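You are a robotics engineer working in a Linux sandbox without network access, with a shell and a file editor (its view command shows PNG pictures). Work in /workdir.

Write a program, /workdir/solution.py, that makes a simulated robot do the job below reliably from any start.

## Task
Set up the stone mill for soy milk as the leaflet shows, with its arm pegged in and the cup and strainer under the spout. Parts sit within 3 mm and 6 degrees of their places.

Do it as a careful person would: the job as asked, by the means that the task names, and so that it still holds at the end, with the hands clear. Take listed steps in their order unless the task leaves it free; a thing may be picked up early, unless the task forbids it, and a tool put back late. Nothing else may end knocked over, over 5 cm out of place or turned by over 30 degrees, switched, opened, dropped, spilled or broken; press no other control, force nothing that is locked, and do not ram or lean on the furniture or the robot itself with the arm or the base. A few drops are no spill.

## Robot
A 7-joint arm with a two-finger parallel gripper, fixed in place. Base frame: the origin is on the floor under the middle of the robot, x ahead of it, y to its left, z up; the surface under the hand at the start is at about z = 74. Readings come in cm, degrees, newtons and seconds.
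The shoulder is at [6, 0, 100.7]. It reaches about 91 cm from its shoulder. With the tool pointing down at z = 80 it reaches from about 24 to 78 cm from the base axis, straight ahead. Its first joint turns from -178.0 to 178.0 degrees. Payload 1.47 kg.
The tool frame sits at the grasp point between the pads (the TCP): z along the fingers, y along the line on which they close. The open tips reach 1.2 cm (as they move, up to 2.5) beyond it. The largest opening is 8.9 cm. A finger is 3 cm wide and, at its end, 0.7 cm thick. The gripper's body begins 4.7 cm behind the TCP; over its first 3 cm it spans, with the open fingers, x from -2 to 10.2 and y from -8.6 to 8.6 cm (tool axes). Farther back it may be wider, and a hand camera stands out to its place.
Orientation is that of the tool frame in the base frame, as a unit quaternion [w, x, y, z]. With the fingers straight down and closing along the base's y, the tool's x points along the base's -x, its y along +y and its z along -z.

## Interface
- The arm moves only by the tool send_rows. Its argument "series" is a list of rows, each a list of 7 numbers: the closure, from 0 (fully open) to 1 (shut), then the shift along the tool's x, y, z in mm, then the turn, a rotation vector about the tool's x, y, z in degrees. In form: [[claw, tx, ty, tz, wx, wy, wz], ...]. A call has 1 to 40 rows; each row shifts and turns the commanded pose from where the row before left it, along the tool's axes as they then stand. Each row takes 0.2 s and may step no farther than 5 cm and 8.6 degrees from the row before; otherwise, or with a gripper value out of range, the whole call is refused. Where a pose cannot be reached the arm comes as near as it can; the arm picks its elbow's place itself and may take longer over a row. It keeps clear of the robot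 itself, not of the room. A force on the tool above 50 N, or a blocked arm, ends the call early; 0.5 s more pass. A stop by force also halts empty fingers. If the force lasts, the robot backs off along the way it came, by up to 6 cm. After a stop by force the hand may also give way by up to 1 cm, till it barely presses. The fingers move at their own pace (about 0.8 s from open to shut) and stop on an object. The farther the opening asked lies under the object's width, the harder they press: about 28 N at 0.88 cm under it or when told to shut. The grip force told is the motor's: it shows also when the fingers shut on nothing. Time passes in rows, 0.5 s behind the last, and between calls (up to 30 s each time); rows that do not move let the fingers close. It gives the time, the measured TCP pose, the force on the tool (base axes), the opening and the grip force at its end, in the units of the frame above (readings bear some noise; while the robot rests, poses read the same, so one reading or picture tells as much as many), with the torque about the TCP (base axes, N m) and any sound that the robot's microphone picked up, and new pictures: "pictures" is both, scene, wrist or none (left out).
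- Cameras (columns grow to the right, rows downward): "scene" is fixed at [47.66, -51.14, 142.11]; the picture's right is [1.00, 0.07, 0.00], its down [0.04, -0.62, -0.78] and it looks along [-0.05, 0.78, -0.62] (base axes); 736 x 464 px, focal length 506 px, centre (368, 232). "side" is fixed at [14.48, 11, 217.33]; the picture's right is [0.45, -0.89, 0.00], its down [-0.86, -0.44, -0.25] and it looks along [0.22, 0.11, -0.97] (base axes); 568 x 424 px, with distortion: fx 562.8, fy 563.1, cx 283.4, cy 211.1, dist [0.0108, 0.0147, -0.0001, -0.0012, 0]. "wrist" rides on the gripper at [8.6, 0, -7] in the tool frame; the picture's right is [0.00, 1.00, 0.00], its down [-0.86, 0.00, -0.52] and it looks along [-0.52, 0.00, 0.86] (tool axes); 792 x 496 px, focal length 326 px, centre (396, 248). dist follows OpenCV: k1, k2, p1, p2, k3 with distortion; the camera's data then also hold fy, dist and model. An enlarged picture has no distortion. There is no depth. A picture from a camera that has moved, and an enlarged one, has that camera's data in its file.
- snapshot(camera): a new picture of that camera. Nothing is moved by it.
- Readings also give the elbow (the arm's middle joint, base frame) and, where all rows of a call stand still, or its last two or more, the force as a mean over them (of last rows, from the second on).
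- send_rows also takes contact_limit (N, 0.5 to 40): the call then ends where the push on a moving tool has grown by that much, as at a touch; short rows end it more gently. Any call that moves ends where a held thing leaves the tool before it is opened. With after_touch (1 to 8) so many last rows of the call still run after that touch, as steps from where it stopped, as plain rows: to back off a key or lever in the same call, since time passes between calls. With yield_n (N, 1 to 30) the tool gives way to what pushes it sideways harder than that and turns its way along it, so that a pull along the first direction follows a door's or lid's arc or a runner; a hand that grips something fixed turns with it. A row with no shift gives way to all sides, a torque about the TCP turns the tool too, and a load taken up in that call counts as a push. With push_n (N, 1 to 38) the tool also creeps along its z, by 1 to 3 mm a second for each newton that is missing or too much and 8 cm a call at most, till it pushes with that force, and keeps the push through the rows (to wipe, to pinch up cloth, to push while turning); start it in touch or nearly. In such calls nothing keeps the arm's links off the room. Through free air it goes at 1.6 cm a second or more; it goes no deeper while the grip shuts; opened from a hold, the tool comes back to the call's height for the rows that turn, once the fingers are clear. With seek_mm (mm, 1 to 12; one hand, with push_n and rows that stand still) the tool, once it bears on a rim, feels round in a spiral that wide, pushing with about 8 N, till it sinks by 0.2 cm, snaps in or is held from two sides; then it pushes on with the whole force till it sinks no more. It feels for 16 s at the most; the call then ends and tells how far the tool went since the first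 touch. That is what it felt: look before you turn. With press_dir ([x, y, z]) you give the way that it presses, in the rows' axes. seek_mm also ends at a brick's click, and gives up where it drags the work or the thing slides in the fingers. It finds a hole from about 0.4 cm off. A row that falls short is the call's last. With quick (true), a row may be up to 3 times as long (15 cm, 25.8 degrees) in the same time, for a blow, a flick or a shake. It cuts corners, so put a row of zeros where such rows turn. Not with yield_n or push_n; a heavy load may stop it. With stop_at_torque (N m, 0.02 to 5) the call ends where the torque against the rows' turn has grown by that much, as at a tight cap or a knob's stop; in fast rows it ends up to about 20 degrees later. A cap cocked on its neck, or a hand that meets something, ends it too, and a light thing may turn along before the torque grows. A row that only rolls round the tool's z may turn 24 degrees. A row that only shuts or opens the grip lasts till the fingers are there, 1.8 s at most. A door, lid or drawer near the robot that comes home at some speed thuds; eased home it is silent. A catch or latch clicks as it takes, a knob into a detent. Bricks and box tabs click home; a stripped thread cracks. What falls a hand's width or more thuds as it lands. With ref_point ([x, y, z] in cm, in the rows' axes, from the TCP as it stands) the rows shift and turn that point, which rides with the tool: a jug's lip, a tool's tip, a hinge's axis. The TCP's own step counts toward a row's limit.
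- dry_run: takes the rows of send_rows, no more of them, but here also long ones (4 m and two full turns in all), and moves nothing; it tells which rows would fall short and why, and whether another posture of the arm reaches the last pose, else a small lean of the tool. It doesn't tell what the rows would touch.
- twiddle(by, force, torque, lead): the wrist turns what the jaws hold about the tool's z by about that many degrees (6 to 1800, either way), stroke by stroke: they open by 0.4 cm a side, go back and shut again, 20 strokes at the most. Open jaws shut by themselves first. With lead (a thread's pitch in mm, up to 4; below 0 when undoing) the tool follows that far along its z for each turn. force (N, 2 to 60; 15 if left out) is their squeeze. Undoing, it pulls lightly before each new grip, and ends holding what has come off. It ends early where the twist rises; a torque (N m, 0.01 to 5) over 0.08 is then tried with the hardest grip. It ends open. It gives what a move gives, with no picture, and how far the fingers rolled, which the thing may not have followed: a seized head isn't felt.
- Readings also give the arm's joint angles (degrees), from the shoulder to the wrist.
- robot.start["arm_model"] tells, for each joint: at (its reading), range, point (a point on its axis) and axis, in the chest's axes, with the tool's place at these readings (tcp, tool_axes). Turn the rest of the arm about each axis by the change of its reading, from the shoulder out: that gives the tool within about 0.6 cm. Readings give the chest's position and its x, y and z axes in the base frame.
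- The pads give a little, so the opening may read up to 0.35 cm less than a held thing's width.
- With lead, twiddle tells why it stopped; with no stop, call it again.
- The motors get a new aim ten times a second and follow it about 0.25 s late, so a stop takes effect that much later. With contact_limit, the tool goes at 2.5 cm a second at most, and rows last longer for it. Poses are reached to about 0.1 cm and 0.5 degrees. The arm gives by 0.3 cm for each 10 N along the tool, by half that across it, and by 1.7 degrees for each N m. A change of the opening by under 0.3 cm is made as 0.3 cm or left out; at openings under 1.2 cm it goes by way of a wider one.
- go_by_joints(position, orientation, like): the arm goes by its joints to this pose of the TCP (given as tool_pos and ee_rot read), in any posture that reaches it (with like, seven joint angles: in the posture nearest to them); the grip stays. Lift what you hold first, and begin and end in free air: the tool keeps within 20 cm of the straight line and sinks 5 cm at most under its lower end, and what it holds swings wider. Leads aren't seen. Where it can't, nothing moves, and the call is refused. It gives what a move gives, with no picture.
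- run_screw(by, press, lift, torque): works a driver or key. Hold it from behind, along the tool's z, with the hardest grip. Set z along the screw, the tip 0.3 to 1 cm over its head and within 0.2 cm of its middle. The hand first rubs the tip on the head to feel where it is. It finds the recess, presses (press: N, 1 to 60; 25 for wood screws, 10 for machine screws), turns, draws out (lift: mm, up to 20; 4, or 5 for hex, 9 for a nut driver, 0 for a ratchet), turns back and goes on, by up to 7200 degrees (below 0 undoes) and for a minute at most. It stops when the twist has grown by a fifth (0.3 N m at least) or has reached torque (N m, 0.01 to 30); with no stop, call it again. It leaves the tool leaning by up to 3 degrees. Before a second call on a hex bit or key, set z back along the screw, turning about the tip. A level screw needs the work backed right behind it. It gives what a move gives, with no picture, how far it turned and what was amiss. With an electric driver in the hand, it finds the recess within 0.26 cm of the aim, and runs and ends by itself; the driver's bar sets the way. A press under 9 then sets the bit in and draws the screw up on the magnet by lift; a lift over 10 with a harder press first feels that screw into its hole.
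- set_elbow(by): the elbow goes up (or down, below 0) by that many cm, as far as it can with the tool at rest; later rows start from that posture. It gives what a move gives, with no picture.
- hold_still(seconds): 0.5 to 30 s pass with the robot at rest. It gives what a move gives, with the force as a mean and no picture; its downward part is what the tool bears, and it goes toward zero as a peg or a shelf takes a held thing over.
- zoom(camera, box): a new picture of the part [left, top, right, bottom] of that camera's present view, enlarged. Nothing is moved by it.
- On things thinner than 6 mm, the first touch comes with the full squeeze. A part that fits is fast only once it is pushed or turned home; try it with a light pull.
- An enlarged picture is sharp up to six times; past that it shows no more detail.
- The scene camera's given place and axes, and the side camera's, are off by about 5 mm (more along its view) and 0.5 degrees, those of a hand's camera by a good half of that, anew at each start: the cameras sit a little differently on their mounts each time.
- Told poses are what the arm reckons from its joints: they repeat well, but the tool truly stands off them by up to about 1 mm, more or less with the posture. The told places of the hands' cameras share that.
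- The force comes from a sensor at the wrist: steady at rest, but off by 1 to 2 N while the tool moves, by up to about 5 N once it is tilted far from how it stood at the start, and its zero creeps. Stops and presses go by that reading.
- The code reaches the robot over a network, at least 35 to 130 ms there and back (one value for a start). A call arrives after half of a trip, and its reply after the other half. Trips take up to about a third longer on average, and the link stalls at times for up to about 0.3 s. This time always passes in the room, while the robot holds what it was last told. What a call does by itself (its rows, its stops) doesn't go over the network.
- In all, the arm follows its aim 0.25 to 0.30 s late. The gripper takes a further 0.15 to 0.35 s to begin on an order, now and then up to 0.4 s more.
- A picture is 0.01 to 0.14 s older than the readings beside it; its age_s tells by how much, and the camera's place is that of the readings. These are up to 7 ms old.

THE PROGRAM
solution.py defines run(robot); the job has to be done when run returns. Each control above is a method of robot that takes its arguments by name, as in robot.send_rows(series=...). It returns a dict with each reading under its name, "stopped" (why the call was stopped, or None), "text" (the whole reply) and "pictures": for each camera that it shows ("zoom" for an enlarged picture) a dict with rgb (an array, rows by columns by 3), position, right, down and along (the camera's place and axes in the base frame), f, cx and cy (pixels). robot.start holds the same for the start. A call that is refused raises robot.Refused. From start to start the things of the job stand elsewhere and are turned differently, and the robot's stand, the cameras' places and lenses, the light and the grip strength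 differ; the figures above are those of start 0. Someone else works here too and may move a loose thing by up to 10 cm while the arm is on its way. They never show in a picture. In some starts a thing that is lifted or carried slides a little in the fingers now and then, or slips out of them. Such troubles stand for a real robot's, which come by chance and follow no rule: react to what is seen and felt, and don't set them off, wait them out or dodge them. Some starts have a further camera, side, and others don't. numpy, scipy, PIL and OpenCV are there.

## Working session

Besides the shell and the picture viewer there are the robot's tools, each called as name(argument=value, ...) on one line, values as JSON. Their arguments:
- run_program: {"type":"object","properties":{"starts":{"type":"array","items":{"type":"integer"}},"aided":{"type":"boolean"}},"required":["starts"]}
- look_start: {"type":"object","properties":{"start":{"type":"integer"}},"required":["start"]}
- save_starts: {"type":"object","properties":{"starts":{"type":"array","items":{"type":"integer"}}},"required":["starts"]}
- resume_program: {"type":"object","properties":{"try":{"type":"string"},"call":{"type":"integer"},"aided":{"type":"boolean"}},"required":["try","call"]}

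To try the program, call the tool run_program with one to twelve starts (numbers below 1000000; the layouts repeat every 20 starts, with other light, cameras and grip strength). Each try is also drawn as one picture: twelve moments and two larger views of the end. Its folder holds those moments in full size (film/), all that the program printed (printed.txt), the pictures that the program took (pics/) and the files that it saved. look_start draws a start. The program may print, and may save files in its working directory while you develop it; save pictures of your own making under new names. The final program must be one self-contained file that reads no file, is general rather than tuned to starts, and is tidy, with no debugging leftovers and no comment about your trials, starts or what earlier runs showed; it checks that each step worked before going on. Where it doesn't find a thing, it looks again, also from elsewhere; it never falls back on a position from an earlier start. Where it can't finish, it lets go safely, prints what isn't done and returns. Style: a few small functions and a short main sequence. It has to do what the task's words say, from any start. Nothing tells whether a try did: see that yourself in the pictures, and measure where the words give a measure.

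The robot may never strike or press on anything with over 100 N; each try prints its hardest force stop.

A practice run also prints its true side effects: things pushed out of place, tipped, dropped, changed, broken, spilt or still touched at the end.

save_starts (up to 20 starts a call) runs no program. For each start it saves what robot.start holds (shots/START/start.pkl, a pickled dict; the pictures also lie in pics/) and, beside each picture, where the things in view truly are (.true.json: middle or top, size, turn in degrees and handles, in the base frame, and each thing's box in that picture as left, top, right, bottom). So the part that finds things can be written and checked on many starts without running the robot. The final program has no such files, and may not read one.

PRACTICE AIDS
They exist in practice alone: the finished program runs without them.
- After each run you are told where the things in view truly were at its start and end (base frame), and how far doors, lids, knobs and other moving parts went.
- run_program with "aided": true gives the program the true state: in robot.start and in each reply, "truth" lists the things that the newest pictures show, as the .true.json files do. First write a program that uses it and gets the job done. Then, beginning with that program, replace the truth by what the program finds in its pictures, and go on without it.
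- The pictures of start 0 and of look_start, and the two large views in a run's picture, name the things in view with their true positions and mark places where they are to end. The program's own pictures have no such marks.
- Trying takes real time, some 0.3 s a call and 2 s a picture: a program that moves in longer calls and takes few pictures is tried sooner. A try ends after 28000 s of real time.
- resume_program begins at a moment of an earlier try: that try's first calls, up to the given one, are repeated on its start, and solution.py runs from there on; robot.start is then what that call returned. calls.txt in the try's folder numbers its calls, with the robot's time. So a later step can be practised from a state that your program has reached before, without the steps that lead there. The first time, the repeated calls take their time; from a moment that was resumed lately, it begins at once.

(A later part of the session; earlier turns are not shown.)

```bash
cd /workdir; cat src/g_rig.py src/e_arm.py
```

```text
# ---------------------------------------------------------------- the robot and what it knows

class Trouble(Exception):
    """A step did not go as planned."""


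def row_count(step, pace):
    """How many rows a step takes at so many cm, or 4 degrees, to a row."""
    return max(np.linalg.norm(step[:3]) / pace, np.linalg.norm(step[3:]) / 0.07)


class Rig:
    """The robot, with the poses of its tool given in the frame that its wrist camera tells."""

    def __init__(self, robot):
        self.robot, self.reading, self.arm = robot, robot.start, Arm(robot.start)
        self.claw, self.bias, self.mounting, self.white = 0.0, np.eye(4), np.eye(4), (0, 0)
        self.table, self.things, self.mounted, self.luck = np.eye(4), {}, set(), 0.0
        self.held = self.held_name = self.grasp = self.taken_from = self.dropped = None
        self.random = np.random.default_rng(0)

    def told(self):
        w, x, y, z = self.reading["ee_rot"]
        return pose(self.reading["tool_pos"], Rotation.from_quat([x, y, z, w]).as_matrix())

    def tool(self):
        return self.told() @ self.bias

    def down(self):
        """Straight down, in the tool's axes."""
        return (-self.tool()[2, :3]).tolist()

    def posture(self):
        return np.radians(self.reading["joint angles"])

    def others(self, *names):
        return [body for name, body in self.things.items() if name not in names]

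    def noise(self, count):
        """Added to costs, so that a step that has failed is tried another way."""
        return self.luck * self.random.random(count)

    def note(self, reading):
        """Takes in a reply; says whether its call ran to the end, and raises if the fingers have lost their load."""
        self.reading = self.robot.hold_still(seconds=0.5) if self.held and reading["stopped"] else reading
        if self.held and self.reading["grip_width"] < 0.3:
            self.dropped = self.held_name
            self.unload()
            raise Trouble("it has slipped out")
        return not reading["stopped"]

    def unload(self):
        """Takes the held part to be where the fingers leave it or, if it was dropped, to lie right below that."""
        T = self.tool() @ self.held.pose
        if self.dropped == self.held_name:
            T = shift(z=Relief(self.table, self.others()).rise(apply(T, self.held.shape.creases[:, :3]), 0.45)) @ T
        self.things[self.held_name], self.held = Body(self.held.shape, T), None

    def is_at(self, target, slack):
        """Whether the tool, and all within 10 cm of it, is within about so many cm of the target."""
        return np.linalg.norm(as_step(inverse(self.tool()) @ target) * (1, 1, 1, 10, 10, 10)) < slack

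    def send(self, steps, **options):
        """Runs steps (cm, radians, in the tool's axes); says whether they all ran."""
        rows = [[self.claw, *map(float, 10 * step[:3]), *map(float, np.degrees(step[3:]))] for step in steps]
        return all(self.note(self.robot.send_rows(series=rows[k:k + 40], **options)) for k in range(0, len(rows), 40))

    def follow(self, poses, **options):
        return self.send([as_step(inverse(a) @ b) for a, b in zip(poses, poses[1:])], **options)

    def glide(self, target, pace=1.5, **options):
        """Goes straight to the target, at most pace cm to a row."""
        whole = as_step(inverse(self.tool()) @ target)
        count = int(row_count(whole, pace)) + 1
        return self.follow([small_move(whole * k / count) for k in range(count + 1)], **options)

    def grip(self, width):
        self.claw = float(np.clip(1 - width / OPENING, 0, 1))
        self.send([np.zeros(6)])

    def creep(self, posture):
        """Takes the tool by slow rows along the way that the joints would, so that a load is never flung."""
        tools = self.arm.chain(np.linspace(self.posture(), posture, 11))[2]
        rows = 10 * max(row_count(as_step(inverse(a) @ b), 1) for a, b in zip(tools, tools[1:]))
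        return self.follow(self.arm.chain(np.linspace(self.posture(), posture, int(rows) + 2))[2])

    def swing(self, posture):
        """Goes to a posture: by the joints, unless there is a load or that is refused."""
        with suppress(self.robot.Refused):
            if not self.held:
                tool = self.arm.chain(posture[None])[2][0]
                x, y, z, w = Rotation.from_matrix(tool[:3, :3]).as_quat().tolist()
                return self.note(self.robot.go_by_joints(position=tool[:3, 3].tolist(), orientation=[w, x, y, z],
                                                         like=np.degrees(posture).tolist()))
        return self.creep(posture)

    def picture(self, centre, radius):
        """A wrist picture of what lies within the radius of the centre."""
        self.note(self.robot.hold_still(seconds=0.5))
        lens, size = self.robot.start["pictures"]["wrist"], np.array([792, 496])
        p = apply(inverse(self.tool() @ MOUNT @ self.mounting), centre)
        depth = max(p[2], 1)
        half = size / 2 * np.clip(lens["f"] * radius * np.linalg.norm(p) / depth ** 2 / 248, 0.2, 1)
        middle = np.clip((lens["cx"], lens["cy"]) + lens["f"] * p[:2] / depth, half, size - half)
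        box = np.clip([middle - half, middle + half], 0, size).ravel().tolist()
        picture = self.robot.zoom(camera="wrist", box=box)["pictures"]["zoom"]
        view = View(picture, self.mounting, self.reading["grip_width"], self.white)
        view.hand += [Body(self.held.shape, view.tool @ self.held.pose)] if self.held else []
        self.bias = inverse(self.told()) @ view.tool
        return view


def clearance_rise(rig, relief, tools, margins=(1.5, 2.5)):
    """How far each tool pose must rise for the hand and its load to travel."""
    rise = relief.hand_rise(tools, rig.reading["grip_width"], np.inf, margins)
    if rig.held:
        rise = np.maximum(rise, relief.rise(apply(tools @ rig.held.pose, rig.held.shape.creases[::3, :3]), margins[0]))
    return rise


def relief_of(rig):
    """The room as far as it is known; till then, whatever stands on the table is taken to be tall."""
    return Relief(rig.table, rig.others()) if "leaflet" in rig.things else Relief(rig.table, [], TALLEST)


def route_to(rig, relief, goal):
    """The lowest series of postures by which the arm gets to the goal posture clear of everything."""
    ends = np.array([rig.posture(), goal])
    tools = rig.arm.chain(ends)[2]
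    outward = (tools[:, :3, 3] - rig.arm.shoulder) * (1, 1, 0)
    for drift, level in product((0, (outward - 45 * unit(outward)) / 60), (0, 3, 6, 10, 15, 20, 27, 35)):
        raised, lifts = tools.copy(), np.maximum(tools[:, 2, 3].min() + level - tools[:, 2, 3], 0)
        raised[:, :3, 3] += lifts[:, None] * (Z - drift)
        corners = [ends[0], *rig.arm.solve(raised, ends, 6)[0][lifts > 0], goal]
        legs = [(a, b, abs(b - a).max()) for a, b in zip(corners, corners[1:])]
        path = np.vstack([np.linspace(a, b, int(span / 0.015) + 2) for a, b, span in legs])
        hand = clearance_rise(rig, relief, rig.arm.chain(path)[2], (1.05, 1.8))
        if max(hand.max(), relief.rise(rig.arm.links(path), 7.5).max()) < 0:
            return [posture for a, b, span in legs for posture in np.linspace(a, b, int(span / 0.9) + 2)[1:]]
    raise Trouble("no free way")


def lift_clear(rig, relief):
    rise = clearance_rise(rig, relief, rig.tool()[None])[0]
    if rise > 0:
        rig.glide(shift(z=min(rise + 0.5, 2)) @ rig.tool(), 0.5)
    if rise > 1.5:
        rig.glide(shift(z=min(rise - 1.5, 25)) @ rig.tool())


def travel(rig, target):
    """Takes the tool up out of wherever it is, across, and down to the target."""
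    relief = relief_of(rig)
    posture, cost = rig.arm.reach(target[None], rig.posture())
    if not np.isfinite(cost[0]):
        raise Trouble("out of reach")
    lift_clear(rig, relief)
    above = shift(z=np.clip(clearance_rise(rig, relief, target[None])[0] + 0.5, 0, 25)) @ target
    for posture in route_to(rig, relief, rig.arm.solve(above[None], posture, 6)[0][0]):
        if not rig.swing(posture):
            raise Trouble("the arm was stopped on its way")
    if above[2, 3] > target[2, 3] + 0.1:
        rig.glide(target, contact_limit=8)
    if not rig.is_at(target, 1.2):
        raise Trouble("the tool did not get there")


# ---------------------------------------------------------------- the arm's joints

class Arm:
    """Kinematics for planning; every method takes many postures (in radians) at once."""

    def __init__(self, start):
        model = start["arm_model"]
        chest = rigid(pose(start["chest position"], np.transpose(start["chest axes"])))
        self.at = np.radians(model["at"])
        self.low, self.high = np.radians(model["range"]).T
        self.low[5] = 0  # The wrist bends one way only, so that it never flips with a load.
        self.points, self.axes = apply(chest, model["point"]), unit(model["axis"] @ chest[:3, :3].T)
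        self.tool = chest @ rigid(pose(model["tcp"], np.transpose(model["tool_axes"])))
        self.shoulder = self.points[0]

    def chain(self, postures):
        """The joints' points and axes, and the tool's pose."""
        T = np.tile(np.eye(4), (len(postures), 1, 1))
        points, axes = [], []
        for point, axis, change in zip(self.points, self.axes, (postures - self.at).T):
            points.append(T[:, :3, :3] @ point + T[:, :3, 3])
            axes.append(T[:, :3, :3] @ axis)
            joint = np.tile(np.eye(4), (len(postures), 1, 1))
            joint[:, :3, :3] = Rotation.from_rotvec(np.outer(change, axis)).as_matrix()
            joint[:, :3, 3] = point - joint[:, :3, :3] @ point
            T = T @ joint
        return np.stack(points, 1), np.stack(axes, 1), T @ self.tool

    def links(self, postures):
        """Points along the middle of the arm, from the elbow to the hand."""
        points, _, tool = self.chain(postures)
        ends = np.concatenate([points[:, [3, 5]], apply(tool, [(0, 0, -25), (0, 0, -21)])], 1)
        return np.concatenate([ends[:, :-1] + share * np.diff(ends, axis=1) for share in np.linspace(0, 1, 6)], 1)

    def solve(self, targets, postures, rounds=30):
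        """Postures near the given ones that reach the targets with the elbow up, and how awkward each is."""
        for left in range(rounds, -1, -1):
            points, axes, tool = self.chain(postures)
            miss = np.c_[(targets[:, :3, 3] - tool[:, :3, 3]) / 30,
                         Rotation.from_matrix(targets[:, :3, :3] @ tool[:, :3, :3].transpose(0, 2, 1)).as_rotvec()]
            J = np.concatenate([np.cross(axes, tool[:, None, :3, 3] - points) / 30, axes], 2).transpose(0, 2, 1)
            if left:
                inverted = np.linalg.solve(J @ J.transpose(0, 2, 1) + 1e-3 * np.eye(6), J).transpose(0, 2, 1)
                ease = np.clip(postures, self.low + 0.5, self.high - 0.5) - postures
                ease[:, 2] -= 0.3 * postures[:, 2]
                ease *= 0.5 * (left > 6)
                step = ease + (inverted @ (miss - (J @ ease[..., None])[..., 0])[..., None])[..., 0]
                step /= np.maximum(1, abs(step).max(1, keepdims=True) / 0.5)
                postures = np.clip(postures + step, self.low + 0.1, self.high - 0.1)
        room = np.minimum(postures - self.low, self.high - postures).min(1)
        agility = np.linalg.svd(J, compute_uv=False)[:, -1]
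        awkward = (np.interp(room, (0.1, 0.2, 0.45), (5, 1, 0)) + 12 * np.maximum(0.2 - agility, 0) + 0.5 * postures[:, 2] ** 2
                   + 2 * np.maximum(abs(postures[:, 4]) - 1.8, 0) + 3 * np.maximum(-0.5 - postures[:, 1], 0))
        return postures, np.where(abs(miss).max(1) < 0.003, awkward, np.inf)

    def reach(self, targets, near):
        """The best posture for each target and its cost, which counts the way from the posture near."""
        wrists = [(twist, bend, roll) for twist, bend in ((0, 1.2), (1.5, 1), (-1.5, 1)) for roll in (-1.7, 1.7)]
        headings = np.arctan2(*(targets[:, :2, 3] - self.shoulder[:2]).T[::-1])
        seeds = np.array([(heading, 0.3, 0, 1.8, *wrist) for heading in headings for wrist in wrists])
        found, cost = self.solve(np.repeat(targets, len(wrists), 0), seeds)
        cost = (cost + 0.08 * abs(found - near).sum(1)).reshape(len(targets), -1)
        return found[cost.argmin(1) + len(wrists) * np.arange(len(targets))], cost.min(1)
```

```bash
cd /workdir; cat src/i_work.py
```

```text
# ---------------------------------------------------------------- handling parts

def nosing(inside, lift=0.0, pitch=0.0):
    """The mill's arm in the frame of its seat, with its tip so far inside the socket, raised, and nose up."""
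    return shift(SEATS["arm"].depth - inside, 0, lift) @ turn(Y, pitch)


def site_at(rig, name, T, seated=False, ignoring=()):
    """The site of a part at a pose, or at its seat."""
    if name in ROUND and abs(T[2, 2]) < 0.999:
        T = T @ turn(Z, heading_of(T[2, :3]))
    approach = [T @ nosing(*stop, 10) @ inverse(T) for stop in ((0, -0.2), (-2, 1.5)) if seated and name == "arm"]
    return Site(T @ SYMMETRIES[name], SHAPES[name], rig.table, rig.others(name, *ignoring), SEATS[name].fall * seated, approach)


def plan(rig, name, *sites):
    return plan_grasp(name, sites, rig.arm, rig.posture(), rig.noise)


def take_hold(rig, name, grasp, lying):
    """Shuts the fingers on the part that lies at this pose, after a last look at it."""
    body, others = Body(SHAPES[name], lying), rig.others(name)
    rig.grip(grasp.width + 2 * grasp.gap)
    travel(rig, shift(z=4) @ lying @ grasp.tool)
    view = rig.picture(body.centre, body.shape.radius + 1.5)
    seen = fit(body, [view], others, (0.3, 0.2, 0.1, 0.05), (0.05, 0.05, 0.05, 0.005, 0.005, 0.005))
    if not borne_out(seen, [view], others) or np.linalg.norm(seen.centre - body.centre) > 0.35:
        raise Trouble("it has moved")
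    tool = seen.pose @ grasp.tool
    for height, pace in (1.5, 0.5), (0.5, 0.2), (0, 0.1):
        if not rig.glide(shift(z=height) @ tool, pace, contact_limit=4) and rig.tool()[2, 3] > tool[2, 3] + 0.2:
            raise Trouble("the fingers met something")
    rig.grip(0)
    if not -0.55 < rig.reading["grip_width"] - grasp.width < 0.4:
        rig.grip(grasp.width + 2 * grasp.gap)
        raise Trouble("the grip is not as wide as it should be")
    rig.held, rig.held_name, rig.grasp, rig.taken_from = Body(body.shape, inverse(grasp.tool)), name, grasp, seen.pose
    del rig.things[name]


def let_go(rig):
    rig.unload()
    rig.grip(rig.grasp.width + 2 * rig.grasp.gap)
    rig.glide(shift(z=3) @ rig.tool(), 0.6)


def slid_pose(body, view, others):
    """The best-supported of the poses to which a part may have slid or swung between the pads, after its support."""
    held = inverse(view.tool) @ body.pose
    slid = [fit(Body(body.shape, view.tool @ shift(x, 0, z) @ turn(Y, degrees) @ held), [view], others, (0.35, 0.2))
            for x, z, degrees in product((-1.4, -0.7, 0, 0.7, 1.4), (-0.7, 0, 0.7, 1.4), range(-30, 31, 15))]
    return best_fit(sorted(slid, key=lambda rival: -edge_support(rival, [view], others, 0.1))[:6], [view], others)


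def measure_held(rig):
    """Measures how the part sits in the fingers."""
    view = rig.picture(apply(rig.tool(), rig.held.centre), rig.held.shape.radius + 1.5)
    first, others = view.hand.pop(), rig.others()
    if not in_sight(first, view, others):
        return
    body = fit(first, [view], others, (0.3, 0.2, 0.15, 0.1, 0.07, 0.05, 0.03), NEAR)
    if edge_support(body, [view], others, power=0) < 0.7:
        strength, rival = slid_pose(first, view, others)
        if strength > support(body, [view], others) + 0.04 + 0.08 * np.linalg.norm(rival.centre - body.centre):
            body = fit(rival, [view], others, (0.05, 0.03), NEAR)
    if not borne_out(body, [view], others):
        raise Trouble("it has slipped")
    rig.held = Body(body.shape, inverse(view.tool) @ body.pose)


def lower_in(rig, goal, depth, slack):
    """Lowers the tool to the goal, feeling round for the hole if the part meets its rim; says whether it got in."""
    for short in 0.5, 0.2:
        rig.glide(shift(z=depth + short) @ goal, 0.1, contact_limit=5)
    rig.glide(shift(z=-slack) @ goal, 0.1, contact_limit=4)
    if rig.tool()[2, 3] > goal[2, 3] + 0.25:
        rig.send([np.zeros(6)] * 3, push_n=8, seek_mm=3, press_dir=rig.down())
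    return rig.tool()[2, 3] < goal[2, 3] + 0.3


def probe_in(rig, goal, depth, slack):
    """Feels for the hole with light touches, at the goal and round it; says whether the part got in."""
    for aim in [goal] + [pose(offset) @ goal for offset in circle(0.15, 0, 1)[::3, :3]]:
        for short in 0.35, 0.25:
            rig.glide(shift(z=depth + short) @ aim, 0.1)
        rig.glide(shift(z=depth / 3) @ aim, 0.04, contact_limit=2.5)
        if rig.tool()[2, 3] < aim[2, 3] + 0.6 * depth:
            rig.glide(shift(z=-slack) @ aim, 0.06, contact_limit=4)
        if rig.tool()[2, 3] < aim[2, 3] + 0.3:
            return True
    return False


def slide_in(rig, seat, tool_at):
    """Noses the arm into its socket, lowers it onto the floor, levels it and slides it home; says whether it got in."""
    def tip():
        """How far inside the socket, and how high, the tip is."""
        x, _, z = apply(inverse(seat) @ rig.tool(), rig.held.pose[:3, 3])
        return SEATS["arm"].depth - x, z

    rig.glide(tool_at(nosing(-0.3, 0.3, 10)), 0.1, contact_limit=5)
    rig.glide(tool_at(nosing(0.3, 0.3, 10)), 0.04, contact_limit=2.5)
    rig.glide(tool_at(nosing(tip()[0], -0.2, 10)), 0.04, contact_limit=2.5)
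    floor = tip()[1] - 0.04
    for inside, lift, pitch in (0.5, floor, 5), (0.9, floor, 0), (2.3, floor / 2, 0), (SEATS["arm"].depth + 0.15, 0, 0):
        rig.glide(tool_at(nosing(inside, lift, pitch)), 0.07, contact_limit=5)
        if tip()[0] < inside - 0.35:
            break
    if tip()[0] > 2:
        return True
    rig.glide(pose((tip()[0] + 1) * seat[:3, 0]) @ rig.tool(), 0.2)
    return False


def square_up(rig):
    """With the mill's arm or its handle in the fingers, turns the stone till the arm points as the leaflet shows."""
    degrees = -swivel_of(rig)
    rig.glide(swivel(rig, degrees) @ rig.tool(), 0.1, contact_limit=10)
    note_swivel(rig, degrees)


def line_up(rig, name, site, tool_at, near):
    """Measures the held part and its seat, and brings the part to the near pose before the seat."""
    measure_held(rig)
    if not refit_bearer(rig, name, [rig.picture(site.poses[0][:3, 3], 9 if SEATS[name].on == "basin" else 6)]):
        raise Trouble("its seat has moved")
    if site.relief.hand_rise(tool_at(np.eye(4))[None], rig.grasp.width, np.inf, (0.05, 0.2))[0] > site.fall + 0.3:
        raise Trouble("as it now sits in the fingers, the hand has no room")
    rig.glide(tool_at(near), 0.3, contact_limit=5)
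    if not rig.is_at(tool_at(near), 0.8):
        raise Trouble("the way to its seat is blocked")
    measure_held(rig)


def insert(rig, name, site, goal):
    """Brings the held part to its seat, turned as at the goal, lines it up by sight and feels it in."""
    def tool_at(offset):
        return seat_of(rig, name) @ offset @ spin @ rig.held.back

    spin, depth = inverse(seat_of(rig, name)) @ goal, SEATS[name].depth
    far, near = (nosing(-gap, 0.3 + gap / 2, 10) if name == "arm" else shift(z=depth + gap) for gap in (1.5, 0.8))
    travel(rig, tool_at(far))
    for _ in range(3):
        line_up(rig, name, site, tool_at, near)
        if name == "arm":
            got_in = slide_in(rig, seat_of(rig, name), tool_at)
        else:
            # A firm push on the handle would tip the stone, and one on the spout would turn it in the fingers.
            feel_in = probe_in if name in ("handle", "spout") else lower_in
            fall = min(site.rise(tool_at(np.eye(4))[None], rig.grasp)[0], site.fall)
            got_in = feel_in(rig, tool_at(shift(z=fall)), depth - fall, 0 if fall else 0.25)
        if got_in:
            if name in ("arm", "handle"):
                square_up(rig)
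            return let_go(rig)
        rig.glide(tool_at(far), 0.3)
    raise Trouble("it does not go in")


def parking_poses(rig, name):
    """Poses on free, flat spots at an easy reach, in which the part rests as it is best taken from."""
    shape, relief = SHAPES[name], Relief(rig.table, rig.others(name))
    spots = apply(rig.table, np.mgrid[-48:49:3, -31:20:3, :1].reshape(3, -1).T)
    spots[:, 2] = relief.top(spots, 0.45)
    rims = spots[:, None] + circle(shape.radius + 1, 0, 1)[:, :3]
    flat = (abs(relief.top(rims, 0.45) - spots[:, 2:]).max(1) < 0.1) & (spots[:, 2] < TABLE + 1.5)
    crowding = sum(np.minimum(relief.top(spots, margin) - spots[:, 2], 6) for margin in (4, 7.5, 11))
    costs = crowding + abs(np.linalg.norm((spots - rig.arm.shoulder)[:, :2], axis=1) - 48) / 4 + 3 * rig.noise(len(spots))
    costs[~flat | (np.linalg.norm(spots - rig.things[name].centre, axis=1) < 7)] = np.inf
    for _ in range(3):
        spot = spots[costs.argmin()]
        costs[np.linalg.norm(spots - spot, axis=1) < 10] = np.inf
        inward = turn(Z, heading_of(rig.arm.shoulder - spot))
        lying = [inward @ turn(Z, side) @ turn(Y, 90) for side in (0, 70)]
        for turned in lying if name in PINS else [inward, turn(Z, 90) @ inward] + lying[1:] * (name != "arm"):
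            turned = turned @ pose(-shape.centre)
            yield pose(spot + (0.1 - apply(turned, shape.creases[:, :3])[:, 2].min()) * Z) @ turned


def set_down(rig, T):
    """Lowers the held part to this pose, or till it touches, and lets go."""
    travel(rig, shift(z=2) @ T @ rig.held.back)
    with suppress(Trouble):
        measure_held(rig)
    if rig.held:
        rig.glide(shift(z=1.6) @ T @ rig.held.back, 0.3, contact_limit=5)
        rig.glide(shift(z=-0.4) @ T @ rig.held.back, 0.1, contact_limit=3)
        let_go(rig)


def park(rig, name, lying, seat=None):
    """Moves a part to a free spot, from which it can go on to its seat if that is given; says whether it could."""
    options = []
    for T in parking_poses(rig, name):
        site = site_at(rig, name, T)
        cost, grasp, poses = plan(rig, name, lying, site)
        if grasp:
            options.append((cost + (plan(rig, name, site, seat)[0] if seat else 0), grasp, poses))
            if options[-1][0] < 9:
                break
    if options:
        _, grasp, (start, goal) = min(options, key=lambda option: option[0])
        take_hold(rig, name, grasp, start)
        set_down(rig, goal)
    return bool(options)


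def drag(rig, name):
    """Presses the shut fingers on the part and draws it to where it has more room; says whether there was a way."""
    body, relief = rig.things[name], Relief(rig.table, rig.others(name))
    skin = body.skin()[:, :3]
    top = skin[(skin[:, 2] - 0.2 * np.linalg.norm((skin - body.centre)[:, :2], axis=1)).argmax()]
    leans = 0, 25, 45, 65
    tools = np.vstack([pose(top) @ SPINS @ shift(-0.3) @ turn(Y, 180 + lean) @ shift(1.5, 0, -tip_reach(0)) for lean in leans])
    ways = np.tile(SPINS[:, :3, 0], (len(leans), 1))
    costs = stance_costs(rig.arm, rig.posture(), relief, tools)[1] + 2 * rig.noise(len(tools))
    costs += 0.5 * np.maximum(np.linalg.norm((top + 4 * ways - rig.arm.shoulder)[:, :2], axis=1) - 62, 0)
    for length in 0.5, 2, 4:
        costs += 3 * np.clip(relief.top(skin + length * ways[:, None], 0.45) - skin[:, 2].min(), 0, 2).mean(1)
        drawn = np.array([pose((length - 0.5) * way) for way in ways]) @ tools
        costs[relief.hand_rise(drawn, 0, 0.1) > 0.1] = np.inf
    if np.isfinite(costs.min()):
        tool, way = tools[costs.argmin()], ways[costs.argmin()]
        rig.grip(0)
        travel(rig, shift(z=1.5) @ tool)
        rig.glide(shift(z=0.3) @ tool, 0.2, contact_limit=4)
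        rig.follow([pose(max(length, 0) * way) @ tool for length in np.arange(-1.6, 4.1, 0.2)], push_n=4, press_dir=rig.down())
        rig.glide(shift(z=2) @ rig.tool(), 0.2)
    return np.isfinite(costs.min())


def make_room(rig, name):
    """Drags a part that the fingers can't get at into the open, or parks the loose part that is in their way."""
    body = rig.things[name]
    loose = [other for other in list(SEATS)[list(SEATS).index(name) + 1:] if other in rig.things]
    alone, crowded = (plan(rig, name, site_at(rig, name, body.pose, ignoring=gone))[1] for gone in (loose, ()))
    if (crowded or not alone) and drag(rig, name):
        return
    gaps = {other: rig.things[other].distance(body.skin()[:, :3], 30).min() for other in loose}
    for other in sorted((other for other in loose if gaps[other] < 12), key=gaps.get)[:2]:
        if inspect(rig, other) and park(rig, other, site_at(rig, other, rig.things[other].pose)):
            return
    raise Trouble("the fingers can't get at it")


def adjust(rig, name):
    """Takes the arm or its handle where it sits, and moves it to where it belongs."""
    _, grasp, poses = plan(rig, name, site_at(rig, name, rig.things[name].pose))
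    if not grasp:
        raise Trouble("the fingers can't get at it")
    take_hold(rig, name, grasp, poses[0])
    if name == "arm" and "peg" not in rig.mounted:
        seat = seat_of(rig, name)
        rig.glide(pose(seat[:3, 0] * (seat[:3, 0] @ (seat - poses[0])[:3, 3] - 0.1)) @ rig.tool(), 0.07, contact_limit=8)
    square_up(rig)
    let_go(rig)


def advance(rig, name):
    """Takes the part to its seat, or else to where it is more easily taken from."""
    if np.less(misfit(rig, name), {"arm": (2.6, 15), "handle": (0.28, 5)}.get(name, 0)).all():
        return adjust(rig, name)
    if name == "arm" and "peg" in rig.things and misfit(rig, "peg")[0] < 1:
        rig.mounted.discard("peg")
        return park(rig, "peg", site_at(rig, "peg", rig.things["peg"].pose))
    lying, seat = site_at(rig, name, rig.things[name].pose), site_at(rig, name, seat_of(rig, name), True)
    cost, grasp, poses = plan(rig, name, lying, seat)
    if cost > 6 + 2 * rig.luck and plan(rig, name, lying)[1] and park(rig, name, lying, seat):
        return
    if not grasp:
        return make_room(rig, name)
    take_hold(rig, name, grasp, poses[0])
    insert(rig, name, seat, poses[1])


def recover(rig, name):
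    """After a trouble: puts back what is held, finds that part again, and looks at all that may have been moved."""
    if rig.held:
        set_down(rig, rig.taken_from)
    dropped, rig.dropped = rig.dropped, None
    if dropped:
        search(rig, dropped)
    survey_mill(rig)
    for mat, names in HOMES.items():
        if name in names and rig.luck > 0.3:
            survey_parts(rig, set(names) - rig.mounted, rig.things[mat].centre)


def mount(rig, name):
    """Looks for the part, and lists it as mounted if it is in its seat; else moves it on."""
    if name not in rig.things or not inspect(rig, name):
        search(rig, name)
    if is_seated(rig, name):
        rig.mounted.add(name)
    else:
        advance(rig, name)


def missing(rig):
    return [name for name in SEATS if name not in rig.mounted]


def assemble(rig):
    """Works on the first part that is missing, till none is."""
    goes, troubled = Counter(), False
    while missing(rig):
        name = missing(rig)[0]
        rig.luck = 0.12 * goes[name]
        goes[name] += 1
        if goes[name] > 18:
            raise Trouble(f"the {name} could not be put in place")
        try:
            (recover if troubled or rig.dropped else mount)(rig, name)
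            troubled = False
        except (Trouble, rig.robot.Refused):
            troubled = True


def survey(rig):
    """Finds the room and the parts, with other views if it fails."""
    for attempt in range(3):
        rig.luck = attempt
        with suppress(Trouble, rig.robot.Refused):
            survey_room(rig)
            for mat in "mat", "rack":
                survey_parts(rig, HOMES[mat], rig.things[mat].centre)
            return
    raise Trouble("the mill is not found")


def stand_clear(rig):
    """Puts back what is still held, or else lowers it where it is, and raises the hand."""
    with suppress(Trouble, rig.robot.Refused):
        if rig.held:
            set_down(rig, rig.taken_from)
    with suppress(Trouble, rig.robot.Refused):
        if rig.held:
            rig.glide(shift(z=TABLE - rig.tool()[2, 3]) @ rig.tool(), 0.2, contact_limit=3)
            let_go(rig)
    with suppress(Trouble, rig.robot.Refused):
        lift_clear(rig, relief_of(rig))


def run(robot):
    rig = Rig(robot)
    try:
        survey(rig)
        for _ in range(3):
            assemble(rig)
            survey_mill(rig)
            if not missing(rig):
                break
    except (Trouble, robot.Refused) as trouble:
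        print(f"Stopped: {trouble}.")
    stand_clear(rig)
    print(f"Not seen in place: {', '.join(missing(rig))}." if missing(rig) else "The mill is set up.")
```

```bash
cd /workdir; cat src/h_look.py; cat src/d_search.py
```

```text
# ---------------------------------------------------------------- looking

def viewpoints(rig, centre, radius, distance, before, name, slants):
    """The best tool poses from which to see a place, or the named thing there, from a side unlike the views before."""
    relief = relief_of(rig)
    cameras = np.array([pose(centre) @ turn(Z, side) @ turn(Y, slant) @ turn(Z, roll) @ turn(X, 180) @ shift(z=-distance)
                        for side, slant, roll in product(range(0, 360, 45), slants, range(0, 360, 45))]) @ turn(X, -12)
    tools = cameras @ inverse(MOUNT)
    tools = tools[clearance_rise(rig, relief, tools) < -0.5]
    costs = stance_costs(rig.arm, rig.posture(), relief, tools)[1] + rig.noise(len(tools))
    points = rig.things[name].skin()[:, :3] if name else centre + circle(radius / 2, 0, 1)[:, :3]
    for k in np.flatnonzero(np.isfinite(costs)):
        camera = tools[k] @ MOUNT
        hidden = [body.hides(points[::len(points) // 20 + 1], camera[:3, 3]) for body in rig.others(name)]
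        costs[k] += 4 * np.any(hidden, 0).mean()
        for view in before:
            costs[k] += 0.04 * max(55 - angle(view.eye - centre, camera[:3, 3] - centre), 0)
            costs[k] += 0.015 * max(85 - angle(view.camera[:3, 0], camera[:3, 0]), 0)
    return tools[np.argsort(costs)[:min(4, np.isfinite(costs).sum())]]


def look_at(rig, centre, radius, distance, before=(), name=None, slants=(15, 35)):
    """Takes a picture from the best viewpoint that the arm gets to, farther off and more aslant if need be."""
    for farther, more in (0, ()), (6, (45,)), (14, (40, 55)):
        for tool in viewpoints(rig, centre, radius, distance + farther, before, name, slants + more):
            with suppress(Trouble):
                travel(rig, tool)
                return rig.picture(centre, radius)
    raise Trouble("no place to look from")


def views_of(rig, centre, radius, distance, count, **options):
    views = []
    for _ in range(count):
        views.append(look_at(rig, centre, radius, distance, views, **options))
    return views


def glimpse_basin(rig):
    """Finds the basin from where the hand starts, or else from high up to either side."""
    view = View(rig.robot.start["pictures"]["wrist"], width=rig.reading["grip_width"])
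    ahead = heading_of(rig.tool()[:3, 3] - rig.arm.shoulder)
    for side in 0, -35, 35, -70, 70, 0:
        view.white = table_white(view)
        strength, basin = find("basin", [view], [], ground_grid(view.eye, 70, 1))
        if strength > 0.9:
            return basin
        way = turn(Z, ahead + side)[:3, 0]
        view = look_at(rig, (rig.arm.shoulder + 36 * way) * (1, 1, 0) + TABLE * Z, 60, 52, slants=(0,))
    raise Trouble("the basin is not found")


def levelled(basin):
    return Body(basin.shape, shift(*basin.pose[:2, 3], TABLE) @ turn(Z, heading_of(basin.pose[:3, 0])))


def survey_room(rig):
    """Finds the basin, calibrates the wrist camera on it, and finds the furniture round it."""
    centre = glimpse_basin(rig).centre
    wide, close = [look_at(rig, centre, 60, 48, slants=(10,))], []
    rig.white = wide[0].white = table_white(wide[0])
    for _ in range(3):
        close.append(look_at(rig, centre, 17, 37, close, slants=(22,)))
        wide.append(rig.picture(centre, 60))
    strength, basin = find("basin", wide, [], ground_grid(centre, 25, 1))
    if strength < 0.5:
        raise Trouble("the basin is not found")
    basin, mounting = calibrate(levelled(basin), close + wide)
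    if edge_support(basin, close, []) < 0.35:
        raise Trouble("the basin's edges don't fit")
    rig.mounting = mounting
    rig.table, rig.things = find_furniture(basin, wide, rig.arm.shoulder)
    rig.things["basin"] = basin


def ground_round(rig, centre, reach):
    """A grid over the table round the centre, at the height of what a loose thing may rest on."""
    ground = ground_grid(centre, reach, 0.4)
    bases = [body for key, body in rig.things.items() if key not in SEATS or key in rig.mounted]
    ground[..., 2] = Relief(rig.table, bases).top(ground, 0.45)
    ground[(abs(apply(inverse(rig.table), ground)[..., :2]) > np.divide(TABLE_SIZE, 2)).any(2), 2] = -1e3
    return ground


def survey_parts(rig, names, centre, least=SURE):
    """Looks over the part of the table round the centre for the named parts, large ones first; says which it saw."""
    views, seen = views_of(rig, centre, 24, 42, 2, slants=(12, 24)), []
    for name in sorted(names, key=lambda key: -len(SHAPES[key].skin) * SHAPES[key].step ** 2):
        strength, body = find(name, views, rig.others(name), ground_round(rig, centre, 28))
        if strength > least:
            rig.things[name] = body
            seen.append(name)
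    return seen


def presence(body, views, others):
    """Up to 1: how well the part of the body that should show has its colours."""
    likes = [0.0]
    for view in views:
        skin, paint = body.skin()[::3], body.shape.paint[::3]
        seen = (unit(view.eye - skin[:, :3]) * skin[:, 3:]).sum(1) > 0.3
        seen[seen] = view.shows(skin[seen, :3], [body, *others])
        if seen.any():
            chroma = view.chroma(view.project(skin[seen, :3])[None])[0]
            likes += list(np.choose(paint[seen], [likeness(chroma, colour) for colour in body.shape.colours]))
    return np.mean(likes)


def borne_out(body, views, others):
    edges = edge_support(body, views, others, power=0)
    return edges > 0.5 or edges > 0.25 and edges + presence(body, views, others) > 0.6


def identified(body, views, others):
    """A stricter test, for a thing that may be anywhere but inside another."""
    if not borne_out(body, views, others) or any(other.distance(body.centre[None])[0] < -0.3 for other in others):
        return False
    likely = edge_support(body, views, others, power=0) + presence(body, views, others) > 1.05
    return likely or support(body, views, others) > SURE


def in_sight(body, view, others):
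    return len(view.visible_edges(body, others)) > 0.08 * len(body.shape.creases)


def has_bearer(rig, name):
    return SEATS[name].on in rig.mounted | {"basin"}


def seat_of(rig, name):
    """The pose in which the part sits on its bearer: the arm, with either face up, or a thing that stands level."""
    bearer = rig.things[SEATS[name].on]
    if name == "handle":
        return bearer.pose @ turn(X, 180 * (bearer.pose[2, 2] < 0)) @ SEATS[name].pose
    return bearer.turned(align(bearer.pose[:3, 2], Z)).pose @ SEATS[name].pose


def misfit(rig, name):
    """How far (cm, degrees) a part is from its seat, whichever of its like sides is up."""
    body, seat = rig.things[name], seat_of(rig, name)
    tilt, turned = (angle(body.pose[:3, axis], seat[:3, axis]) for axis in (2, 0))
    if name in ("pivot", "arm"):
        tilt = min(tilt, 180 - tilt)
    return np.linalg.norm(body.centre - apply(seat, body.shape.centre)), max(tilt, turned * (name not in ROUND))


def swivel_of(rig):
    """By how many degrees the mill's arm, held or not, points past the way that the leaflet shows."""
    arm = rig.things["arm"].pose if "arm" in rig.things else rig.tool() @ rig.held.pose
    return heading_of(apply(inverse(seat_of(rig, "stone")) @ arm, (8.2, 0, 0)))


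def is_seated(rig, name):
    if name == "arm" and "peg" not in rig.mounted and (inverse(seat_of(rig, name)) @ rig.things[name].pose)[0, 3] > 0.15:
        return False
    if name == "handle" and abs(swivel_of(rig)) > 1.1:
        return False
    return np.less(misfit(rig, name), {"pivot": (0.45, 20), "peg": (0.28, 12), "stone": (0.28, 10)}.get(name, (0.28, 5))).all()


def swivel(rig, degrees):
    """The move that turns things about the stone's axis."""
    return rig.things["stone"].pose @ turn(Z, degrees) @ rig.things["stone"].back


def carry_along(rig, names, move):
    for name in names:
        rig.things[name] = Body(SHAPES[name], move @ rig.things[name].pose)


def note_swivel(rig, degrees):
    carry_along(rig, rig.mounted & {"stone", "arm", "peg", "handle"}, swivel(rig, degrees))


def follow_tip(rig, name):
    """The arm or the peg, with its tip in the stone, tells how far that has been turned."""
    crossing, farthest = {"arm": ((1.9, 0, 0), 6.2), "peg": ((0, 0, 0.485), 4.1)}[name]
    x, y, z = apply(rig.things["stone"].back @ rig.things[name].pose, crossing)
    if 3.3 < np.hypot(x, y) < farthest and abs(z - 2.085) < 0.4:
        note_swivel(rig, heading_of((x, y)))


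def follow_mark(rig, mark, views, others, least):
    """Looks whether the stone has been turned a little, by a body that turns with it, if that shows well enough."""
    strength, degrees = max((edge_support(Body(mark.shape, swivel(rig, degrees) @ mark.pose), views, others, 0.07), degrees)
                            for degrees in np.arange(-12, 12.1, 0.4))
    if strength > least:
        note_swivel(rig, degrees)


def refit_bearer(rig, name, views):
    """Measures anew the thing that bears the named part; says whether it is where it was, as far as it shows."""
    on = SEATS[name].on
    if not any(in_sight(rig.things[on], view, rig.others(on)) for view in views):
        return True
    if on == "arm":
        follow_mark(rig, rig.things[on], views, rig.others(on), 0.3)
    doubt = 0.1, 0.1, 0.05, 0.002, 0.002, 0.02 if on == "arm" else 0.002
    body = fit(rig.things[on], views, rig.others(on), (0.3, 0.2, 0.1, 0.07, 0.05, 0.03), doubt)
    if not borne_out(body, views, rig.others(on)):
        return False
    rig.things[on] = body
    if on == "stone" and "peg" not in rig.mounted:
        follow_mark(rig, Body(PEG_HOLE, body.pose), views, rig.others(), 0.7)
    return True


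def inspect(rig, name):
    """Measures a part closely from two sides, starting from where it is thought to be; says whether it is there."""
    for _ in range(2):
        aim, others = rig.things[name], rig.others(name)
        at_seat = has_bearer(rig, name) and misfit(rig, name)[0] < 2
        views = views_of(rig, aim.centre, max(aim.shape.radius + 2, 6 * at_seat), 17 + 1.2 * aim.shape.radius, 2, name=name)
        strength, body = polish(name, best_fit([aim], views, others), views, others)
        if edge_support(body, views, others, power=0) < 0.6:
            rival = find(name, views, others, ground_round(rig, aim.centre, 6))
            body = rival[1] if rival[0] > max(strength, SURE) else body
        if not identified(body, views, others):
            return False
        rig.things[name] = body
        if np.linalg.norm(body.centre - aim.centre) < 2:
            break
    if name in ("arm", "peg") and "stone" in rig.mounted:
        follow_tip(rig, name)
    if at_seat:
        refit_bearer(rig, name, views)
    return True


def search(rig, name):
    """Looks for a part round where it was last, on its mat, then all over the table."""
    areas = [rig.things[key].centre for key in (name, *(mat for mat in HOMES if name in HOMES[mat])) if key in rig.things]
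    for centre in areas + list(apply(rig.table, [(x, y, 0) for y in (-18, 12) for x in (0, -36, 36)])):
        with suppress(Trouble):
            if survey_parts(rig, [name], centre, 0.7) and inspect(rig, name):
                return
        rig.things.pop(name, None)
    raise Trouble("it is not found")


def follow_basin(rig, views):
    """Looks whether the basin stands where it did; if not, finds it, and moves what is mounted along with it."""
    old, others = rig.things["basin"], rig.others("basin")
    basin = fit(best_heading(old, views, others), views, others, (0.3, 0.2, 0.1, 0.07, 0.05), LEVEL)
    if not borne_out(basin, views, others):
        strength, basin = find("basin", views, [], ground_grid(old.centre, 20, 1))
        if strength < 0.6:
            raise Trouble("the basin is not found")
        basin = fit(levelled(basin), views, [], (0.5, 0.3, 0.2, 0.1), LEVEL)
        basin = fit(best_heading(basin, views, []), views, [], (0.2, 0.1, 0.07, 0.05), LEVEL)
    if (abs(as_step(old.back @ basin.pose)) > (0.2, 0.2, 1, 1, 1, 0.01)).any():
        carry_along(rig, ["basin", *rig.mounted], basin.pose @ old.back)


def survey_mill(rig):
    """Looks over the mill, and unlists the mounted parts that are in sight but don't show in their seats."""
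    views = views_of(rig, rig.things["basin"].centre, 24, 42, 3)
    follow_basin(rig, views)
    if "arm" in rig.mounted:
        follow_mark(rig, rig.things["arm"], views, rig.others("arm"), 0.3)
    for name in [name for name in SEATS if name in rig.mounted and COVERS.get(name) not in rig.mounted]:
        others = rig.others(name)
        if not has_bearer(rig, name):
            rig.mounted.remove(name)
        elif any(in_sight(rig.things[name], view, others) for view in views):
            fits = [fit(rig.things[name], views, others, (*coarse, 0.07, 0.05), NEAR) for coarse in ((), (0.3, 0.2, 0.1))]
            body = max(fits, key=lambda rival: edge_support(rival, views, others))
            rig.things[name] = spun_to_holes(body, views, others)[1] if name == "stone" else body
            if not (borne_out(rig.things[name], views, others) and is_seated(rig, name)):
                rig.mounted.remove(name)


# ---------------------------------------------------------------- finding things

def likeness(chroma, colour):
    """From -1 to 1: how much rather the pixels are of this colour than of the others."""
    odds = {}
    for name, (red, blue, red_spread, blue_spread, link) in COLOURS.items():
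        a, b = (chroma[..., 0] - red) / red_spread, (chroma[..., 1] - blue) / blue_spread
        far = (a * a - 2 * link * a * b + b * b) / (1 - link ** 2)
        odds[name] = (1 + far / 4) ** -3 / (red_spread * blue_spread * np.sqrt(1 - link ** 2))
    anything = 0.05 + 0.03 * sum(odds.values()) + 0.3 * (odds["table"] + odds["mat"])
    own = odds[colour] * (3 if colour in ("table", "mat") else 1)
    return (own - anything) / (own + anything)


def ground_grid(centre, reach, cell, z=TABLE):
    steps = np.arange(-reach, reach + cell / 2, cell)
    return np.stack(np.broadcast_arrays(centre[0] + steps, centre[1] + steps[:, None], z), -1)


def table_white(view):
    """The commonest chroma of the surface under the camera."""
    points = ground_grid(view.eye + 15 * view.camera[:3, 2], 30, 1.5).reshape(-1, 3)
    chroma = view.chroma(view.project(points[view.shows(points)])[None])[0] + view.white
    white = np.median(chroma, 0)
    for width in np.geomspace(0.06, 0.02, 12):
        white = np.average(chroma, 0, bell(chroma - white, width).prod(1) + 1e-12)
    return white


def find_plate(corners, tone, views, masks, frame, reach):
    """The pose within reach (x, y, heading) of the frame at which a plate's tone stands out best along its rim."""
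    sides = np.roll(corners, -1, 0) - corners
    rim = np.vstack([spread(a, a + side, np.linalg.norm(side) / 10) for a, side in zip(corners, sides)])
    inward = np.repeat(unit(np.roll(sides, -1, 0)), 10, 0)
    pixels, images = np.mgrid[:792:3, :496:3].T, []
    for view in views:
        seen = view.shows(view.unproject(pixels.reshape(-1, 2), 100), masks).reshape(pixels.shape[:2])
        images.append(np.where(seen, tone(view, pixels), np.nan).astype(np.float32))
    random = np.random.default_rng(0)
    tries = random.uniform(-1, 1, (12000, 3)) * reach
    for strip in 2.5, 2, 1.5, 1, 0.7:
        poses = np.tile(np.eye(4), (len(tries), 1, 1))
        poses[:, :2, 3], poses[:, :3, :3] = tries[:, :2], Rotation.from_rotvec(tries[:, 2:] * Z, degrees=True).as_matrix()
        inner, outer = (apply(frame @ poses, rim + way * inward) for way in (strip, -strip))
        rises = [sample(image, view.project(inner) / 3) - sample(image, view.project(outer) / 3)
                 for view, image in zip(views, images)]
        contrast = np.nansum(np.clip(rises, -1, 1), 0) / (np.isfinite(rises).sum(0) + 0.5)
        best = np.argsort(-contrast.sum(1))[:40]
        tries = np.repeat(tries[best], 50, 0) + random.normal(0, 0.6 * strip, (2000, 3))
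    return frame @ poses[best[0]]


def find_furniture(basin, views, shoulder):
    """The table's frame (x along its front, y away from the robot), the two mats and the leaflet."""
    def oblong(size, z):
        return np.array([(-1, -1, 0), (1, -1, 0), (1, 1, 0), (-1, 1, 0)]) * (*size, 0) / 2 + z * Z

    ahead = shift(*basin.centre[:2], TABLE) @ turn(Z, heading_of(basin.centre - shoulder) - 90)
    table = find_plate(oblong(TABLE_SIZE, 0), lambda view, at: sample(view.logs, at)[..., 1], views, [basin],
                       ahead @ shift(y=10), (25, 22, 35))
    found = {}
    for name, side in ("rack", -1), ("mat", 1):
        found[name] = find_plate(oblong((23, 19), 1), lambda view, at: likeness(view.chroma(at), "mat"), views, [basin],
                                 table @ shift(28 * side, -10), (24, 24, 40))
    plate = np.array([(-21, 0, 0), (21, 0, 0), (21, 15.25, 26.5), (-21, 15.25, 26.5)])
    found["leaflet"] = find_plate(plate, lambda view, at: np.clip(view.chroma(at)[..., 1] / 0.07, 0, 1), views, [basin],
                                  table @ shift(y=12), (28, 16, 30))
    return table, {name: fit(Body(SHAPES[name], T), views, [basin], (0.8, 0.6, 0.4, 0.2, 0.1, 0.1), LEVEL)
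                   for name, T in found.items()}


def colour_map(points, views, colour, masks):
    """The likeness at a grid of points, over the views that show them."""
    total, count = -0.05, 0.3
    for view in views:
        seen = view.shows(points.reshape(-1, 3), masks).reshape(points.shape[:2])
        total, count = total + seen * likeness(view.chroma(view.project(points)), colour), count + seen
    return (total / count).astype(np.float32)


class Patch:
    """The colours of one view round a place, against which silhouettes of one shape are scored."""

    def __init__(self, view, shape, place, reach, masks, others):
        self.view, self.shape, self.place = view, shape, place
        self.cell = 1.3 * shape.step * view.scale(place)
        self.half, self.slack = (int(length / (1.3 * shape.step)) + 4 for length in (1.2 * shape.radius, reach))
        pixels = view.project(place) + self.cell * ground_grid((0, 0), self.half + self.slack, 1)[..., :2]
        depth, flat = view.f / view.scale(place), pixels.reshape(-1, 2)
        seen = view.shows(view.unproject(flat, max(depth - shape.radius, 1)), others)
        seen &= view.shows(view.unproject(flat, 3 * depth), masks)
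        chroma = view.chroma(pixels)
        self.maps = [(likeness(chroma, colour) * seen.reshape(pixels.shape[:2])).astype(np.float32)
                     for colour in shape.colours]
        self.weight = seen.mean() + 1e-6

    def scores(self, body, offsets):
        """Up to 1, for each offset of the body: its colours lie under its silhouette, and not round it."""
        points, middle = apply(body.pose, self.shape.skin[:, :3]), self.view.project(body.centre)
        order = np.argsort(-apply(self.view.back, points)[:, 2])
        x, y = np.clip(np.round((self.view.project(points) - middle) / self.cell) + self.half, 0, 2 * self.half)[order].T
        paint = np.zeros((2 * self.half + 1,) * 2, np.uint8)
        paint[y.astype(int), x.astype(int)] = self.shape.paint[order] + 1
        inside = np.sign(paint)
        ring = cv2.dilate(inside, np.ones((5, 5))) - inside
        parts = [(image, paint == k + 1) for k, image in enumerate(self.maps)] + [(-np.max(self.maps, 0), ring)]
        total = sum(cv2.matchTemplate(image, mask.astype(np.float32), cv2.TM_CCORR) for image, mask in parts)
        at = (self.view.project(body.centre + offsets) - self.view.project(self.place)) / self.cell + self.slack
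        return sample(total, at[None])[0] / (inside.sum() + ring.sum())


def colour_masks(shape, others):
    """The known bodies that could be taken for this shape by their colour."""
    return [body for body in others if body.shape is SHAPES["leaflet"] or any(
        likeness(np.array(COLOURS[theirs][:2]), shape.colours[0]) > -0.5 for theirs in body.shape.colours)]


def colour_support(body, views, others):
    patches = [Patch(view, body.shape, body.centre, 0, colour_masks(body.shape, others), others) for view in views]
    return np.average([patch.scores(body, np.zeros((1, 3)))[0] for patch in patches],
                      weights=[patch.weight for patch in patches])


def likely_places(shape, views, others, ground, count):
    """The places over the ground grid where the shape's first colour gathers."""
    masks, cell = colour_masks(shape, others), ground[0, 1, 0] - ground[0, 0, 0]
    blobs = []
    for height in 0.25, 0.6, 1, 1.4:
        likely = np.maximum(colour_map(ground + height * shape.radius * Z, views, shape.colours[0], masks), 0) ** 2
        narrow, wide = (cv2.GaussianBlur(likely, (0, 0), share * shape.radius / cell) for share in (0.3, 0.7))
        blobs.append(narrow - wide)
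    likely = np.max(blobs, 0)
    places, least = [], max(0.2 * likely.max(), 0.01)
    while len(places) < count and likely.max() > least:
        places.append(ground.reshape(-1, 3)[likely.argmax()])
        likely[np.linalg.norm(ground - places[-1], axis=2) < 1.2 * shape.radius] = 0
    return places


def resting_turns(name):
    yaws = [turn(Z, yaw) for yaw in range(0, 360, 15)]
    if name == "basin":
        return yaws
    if name in ("arm", "spout"):
        return [yaw @ turn(X, roll) for yaw in yaws for roll in ((0, 90) if name == "arm" else (0, 90, 180, 270))]
    return [np.eye(4), turn(X, 180)] + [yaw @ ON_EDGE for yaw in yaws]


def best_silhouette(bodies, patches, reach):
    """For each of the bodies, its score and the body shifted to where its silhouette fits best."""
    shape = bodies[0].shape
    offsets = np.mgrid[-reach:reach:15j, -reach:reach:15j, -0.5:0.5:3j].reshape(3, -1).T
    found = []
    for body in bodies:
        scores = sum(patch.weight * patch.scores(body, offsets) for patch in patches)
        scores = scores / sum(patch.weight for patch in patches) - 0.02 * abs(offsets[:, 2])
        found.append((scores.max(), Body(shape, pose(offsets[scores.argmax()]) @ body.pose)))
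    return sorted(found, key=lambda pair: -pair[0])


def guesses_at(name, place, views, others):
    """A few unlike poses in which the thing may rest at this place, with their scores and the views of it."""
    shape = SHAPES[name]
    reach = 0.8 + 0.35 * shape.radius
    bodies = [Body(shape, T @ pose(-shape.centre)) for T in resting_turns(name)]
    bodies = [Body(shape, pose(place - body.skin()[:, 2].min() * Z) @ body.pose) for body in bodies]
    middle = np.mean([body.centre for body in bodies], 0)
    patches = [Patch(view, shape, middle, 1.5 * reach + 1.5, colour_masks(shape, others), others)
               for view in views if view.shows(middle[None])[0]]
    guesses = []
    for score, body in best_silhouette(bodies, patches, reach) if patches else ():
        fresh = all(np.linalg.norm(as_step(body.back @ other.pose)[3:]) > 0.9 for _, other, _ in guesses)
        if fresh and len(guesses) < 4 or np.allclose(body.pose[:3, :3], np.eye(3)):
            guesses.append((score, body, [patch.view for patch in patches]))
    return guesses


def support(body, views, others):
    """Up to 2: how well edges and colours bear the body out."""
    return edge_support(body, views, others) + colour_support(body, views, others)


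def best_fit(bodies, views, others):
    """The support and the body that comes out best when each is fitted to its edges."""
    fitted = [fit(body, views, others, (0.35, 0.25, 0.2, 0.15, 0.1, 0.07, 0.05)) for body in bodies]
    return max(((support(body, views, others), body) for body in fitted), key=lambda pair: pair[0])


def rivals(name, body):
    """The poses that this one is easily mistaken for."""
    leaned = [body.turned(turn(axis, degrees)) for axis in (X, Y) for degrees in (-13, 13)]
    own_turns = {"pivot": [], "spout": [(Z, 180)], "arm": [(Z, 180), (X, 30), (X, -30)]}.get(name, [(X, 180)])
    return leaned + [body.turned(turn(body.pose[:3, :3] @ axis, degrees)) for axis, degrees in own_turns]


def polish(name, best, views, others):
    """Goes on to a rival pose for as long as one fits the views better."""
    for _ in range(0 if name == "basin" else 4):
        rival = best_fit(rivals(name, best[1]), views, others)
        if rival[0] < best[0] + 0.01:
            break
        best = rival
    return spun_to_holes(best[1], views, others) if name == "stone" else best


def spun_to_holes(stone, views, others):
    """The stone turned about its axis till its two holes lie on dark spots, after its support."""
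    spins, darkness = np.array([stone.pose @ turn(Z, degrees) for degrees in range(360)]), 0
    for view in views:
        for spots in apply(spins, [(3.75, 0, 3.6), (-1.4, 0, 3.6)]).swapaxes(0, 1):
            green = sample(view.logs, view.project(spots)[None])[0, :, 1]
            darkness += (np.median(green) - green) * view.shows(spots, [stone, *others])
    best = gaussian_filter1d(darkness, 4, mode="wrap").argmax()
    stone = fit(Body(stone.shape, spins[best]), views, others, (0.15, 0.1, 0.07, 0.05, 0.04))
    return support(stone, views, others), stone


def find(name, views, others, ground):
    """The best-supported body of that name on the ground grid, after its support."""
    places = likely_places(SHAPES[name], views, others, ground, 6)
    guesses = sorted((guess for place in places for guess in guesses_at(name, place, views, others)), key=lambda g: -g[0])
    fits = [(best_fit([body], showing, others), showing) for score, body, showing in guesses[:10]
            if score > guesses[0][0] - 0.3]
    fits.sort(key=lambda entry: -entry[0][0])
    return max([(0, None)] + [polish(name, *entry, others) for entry in fits[:2]], key=lambda pair: pair[0])
```

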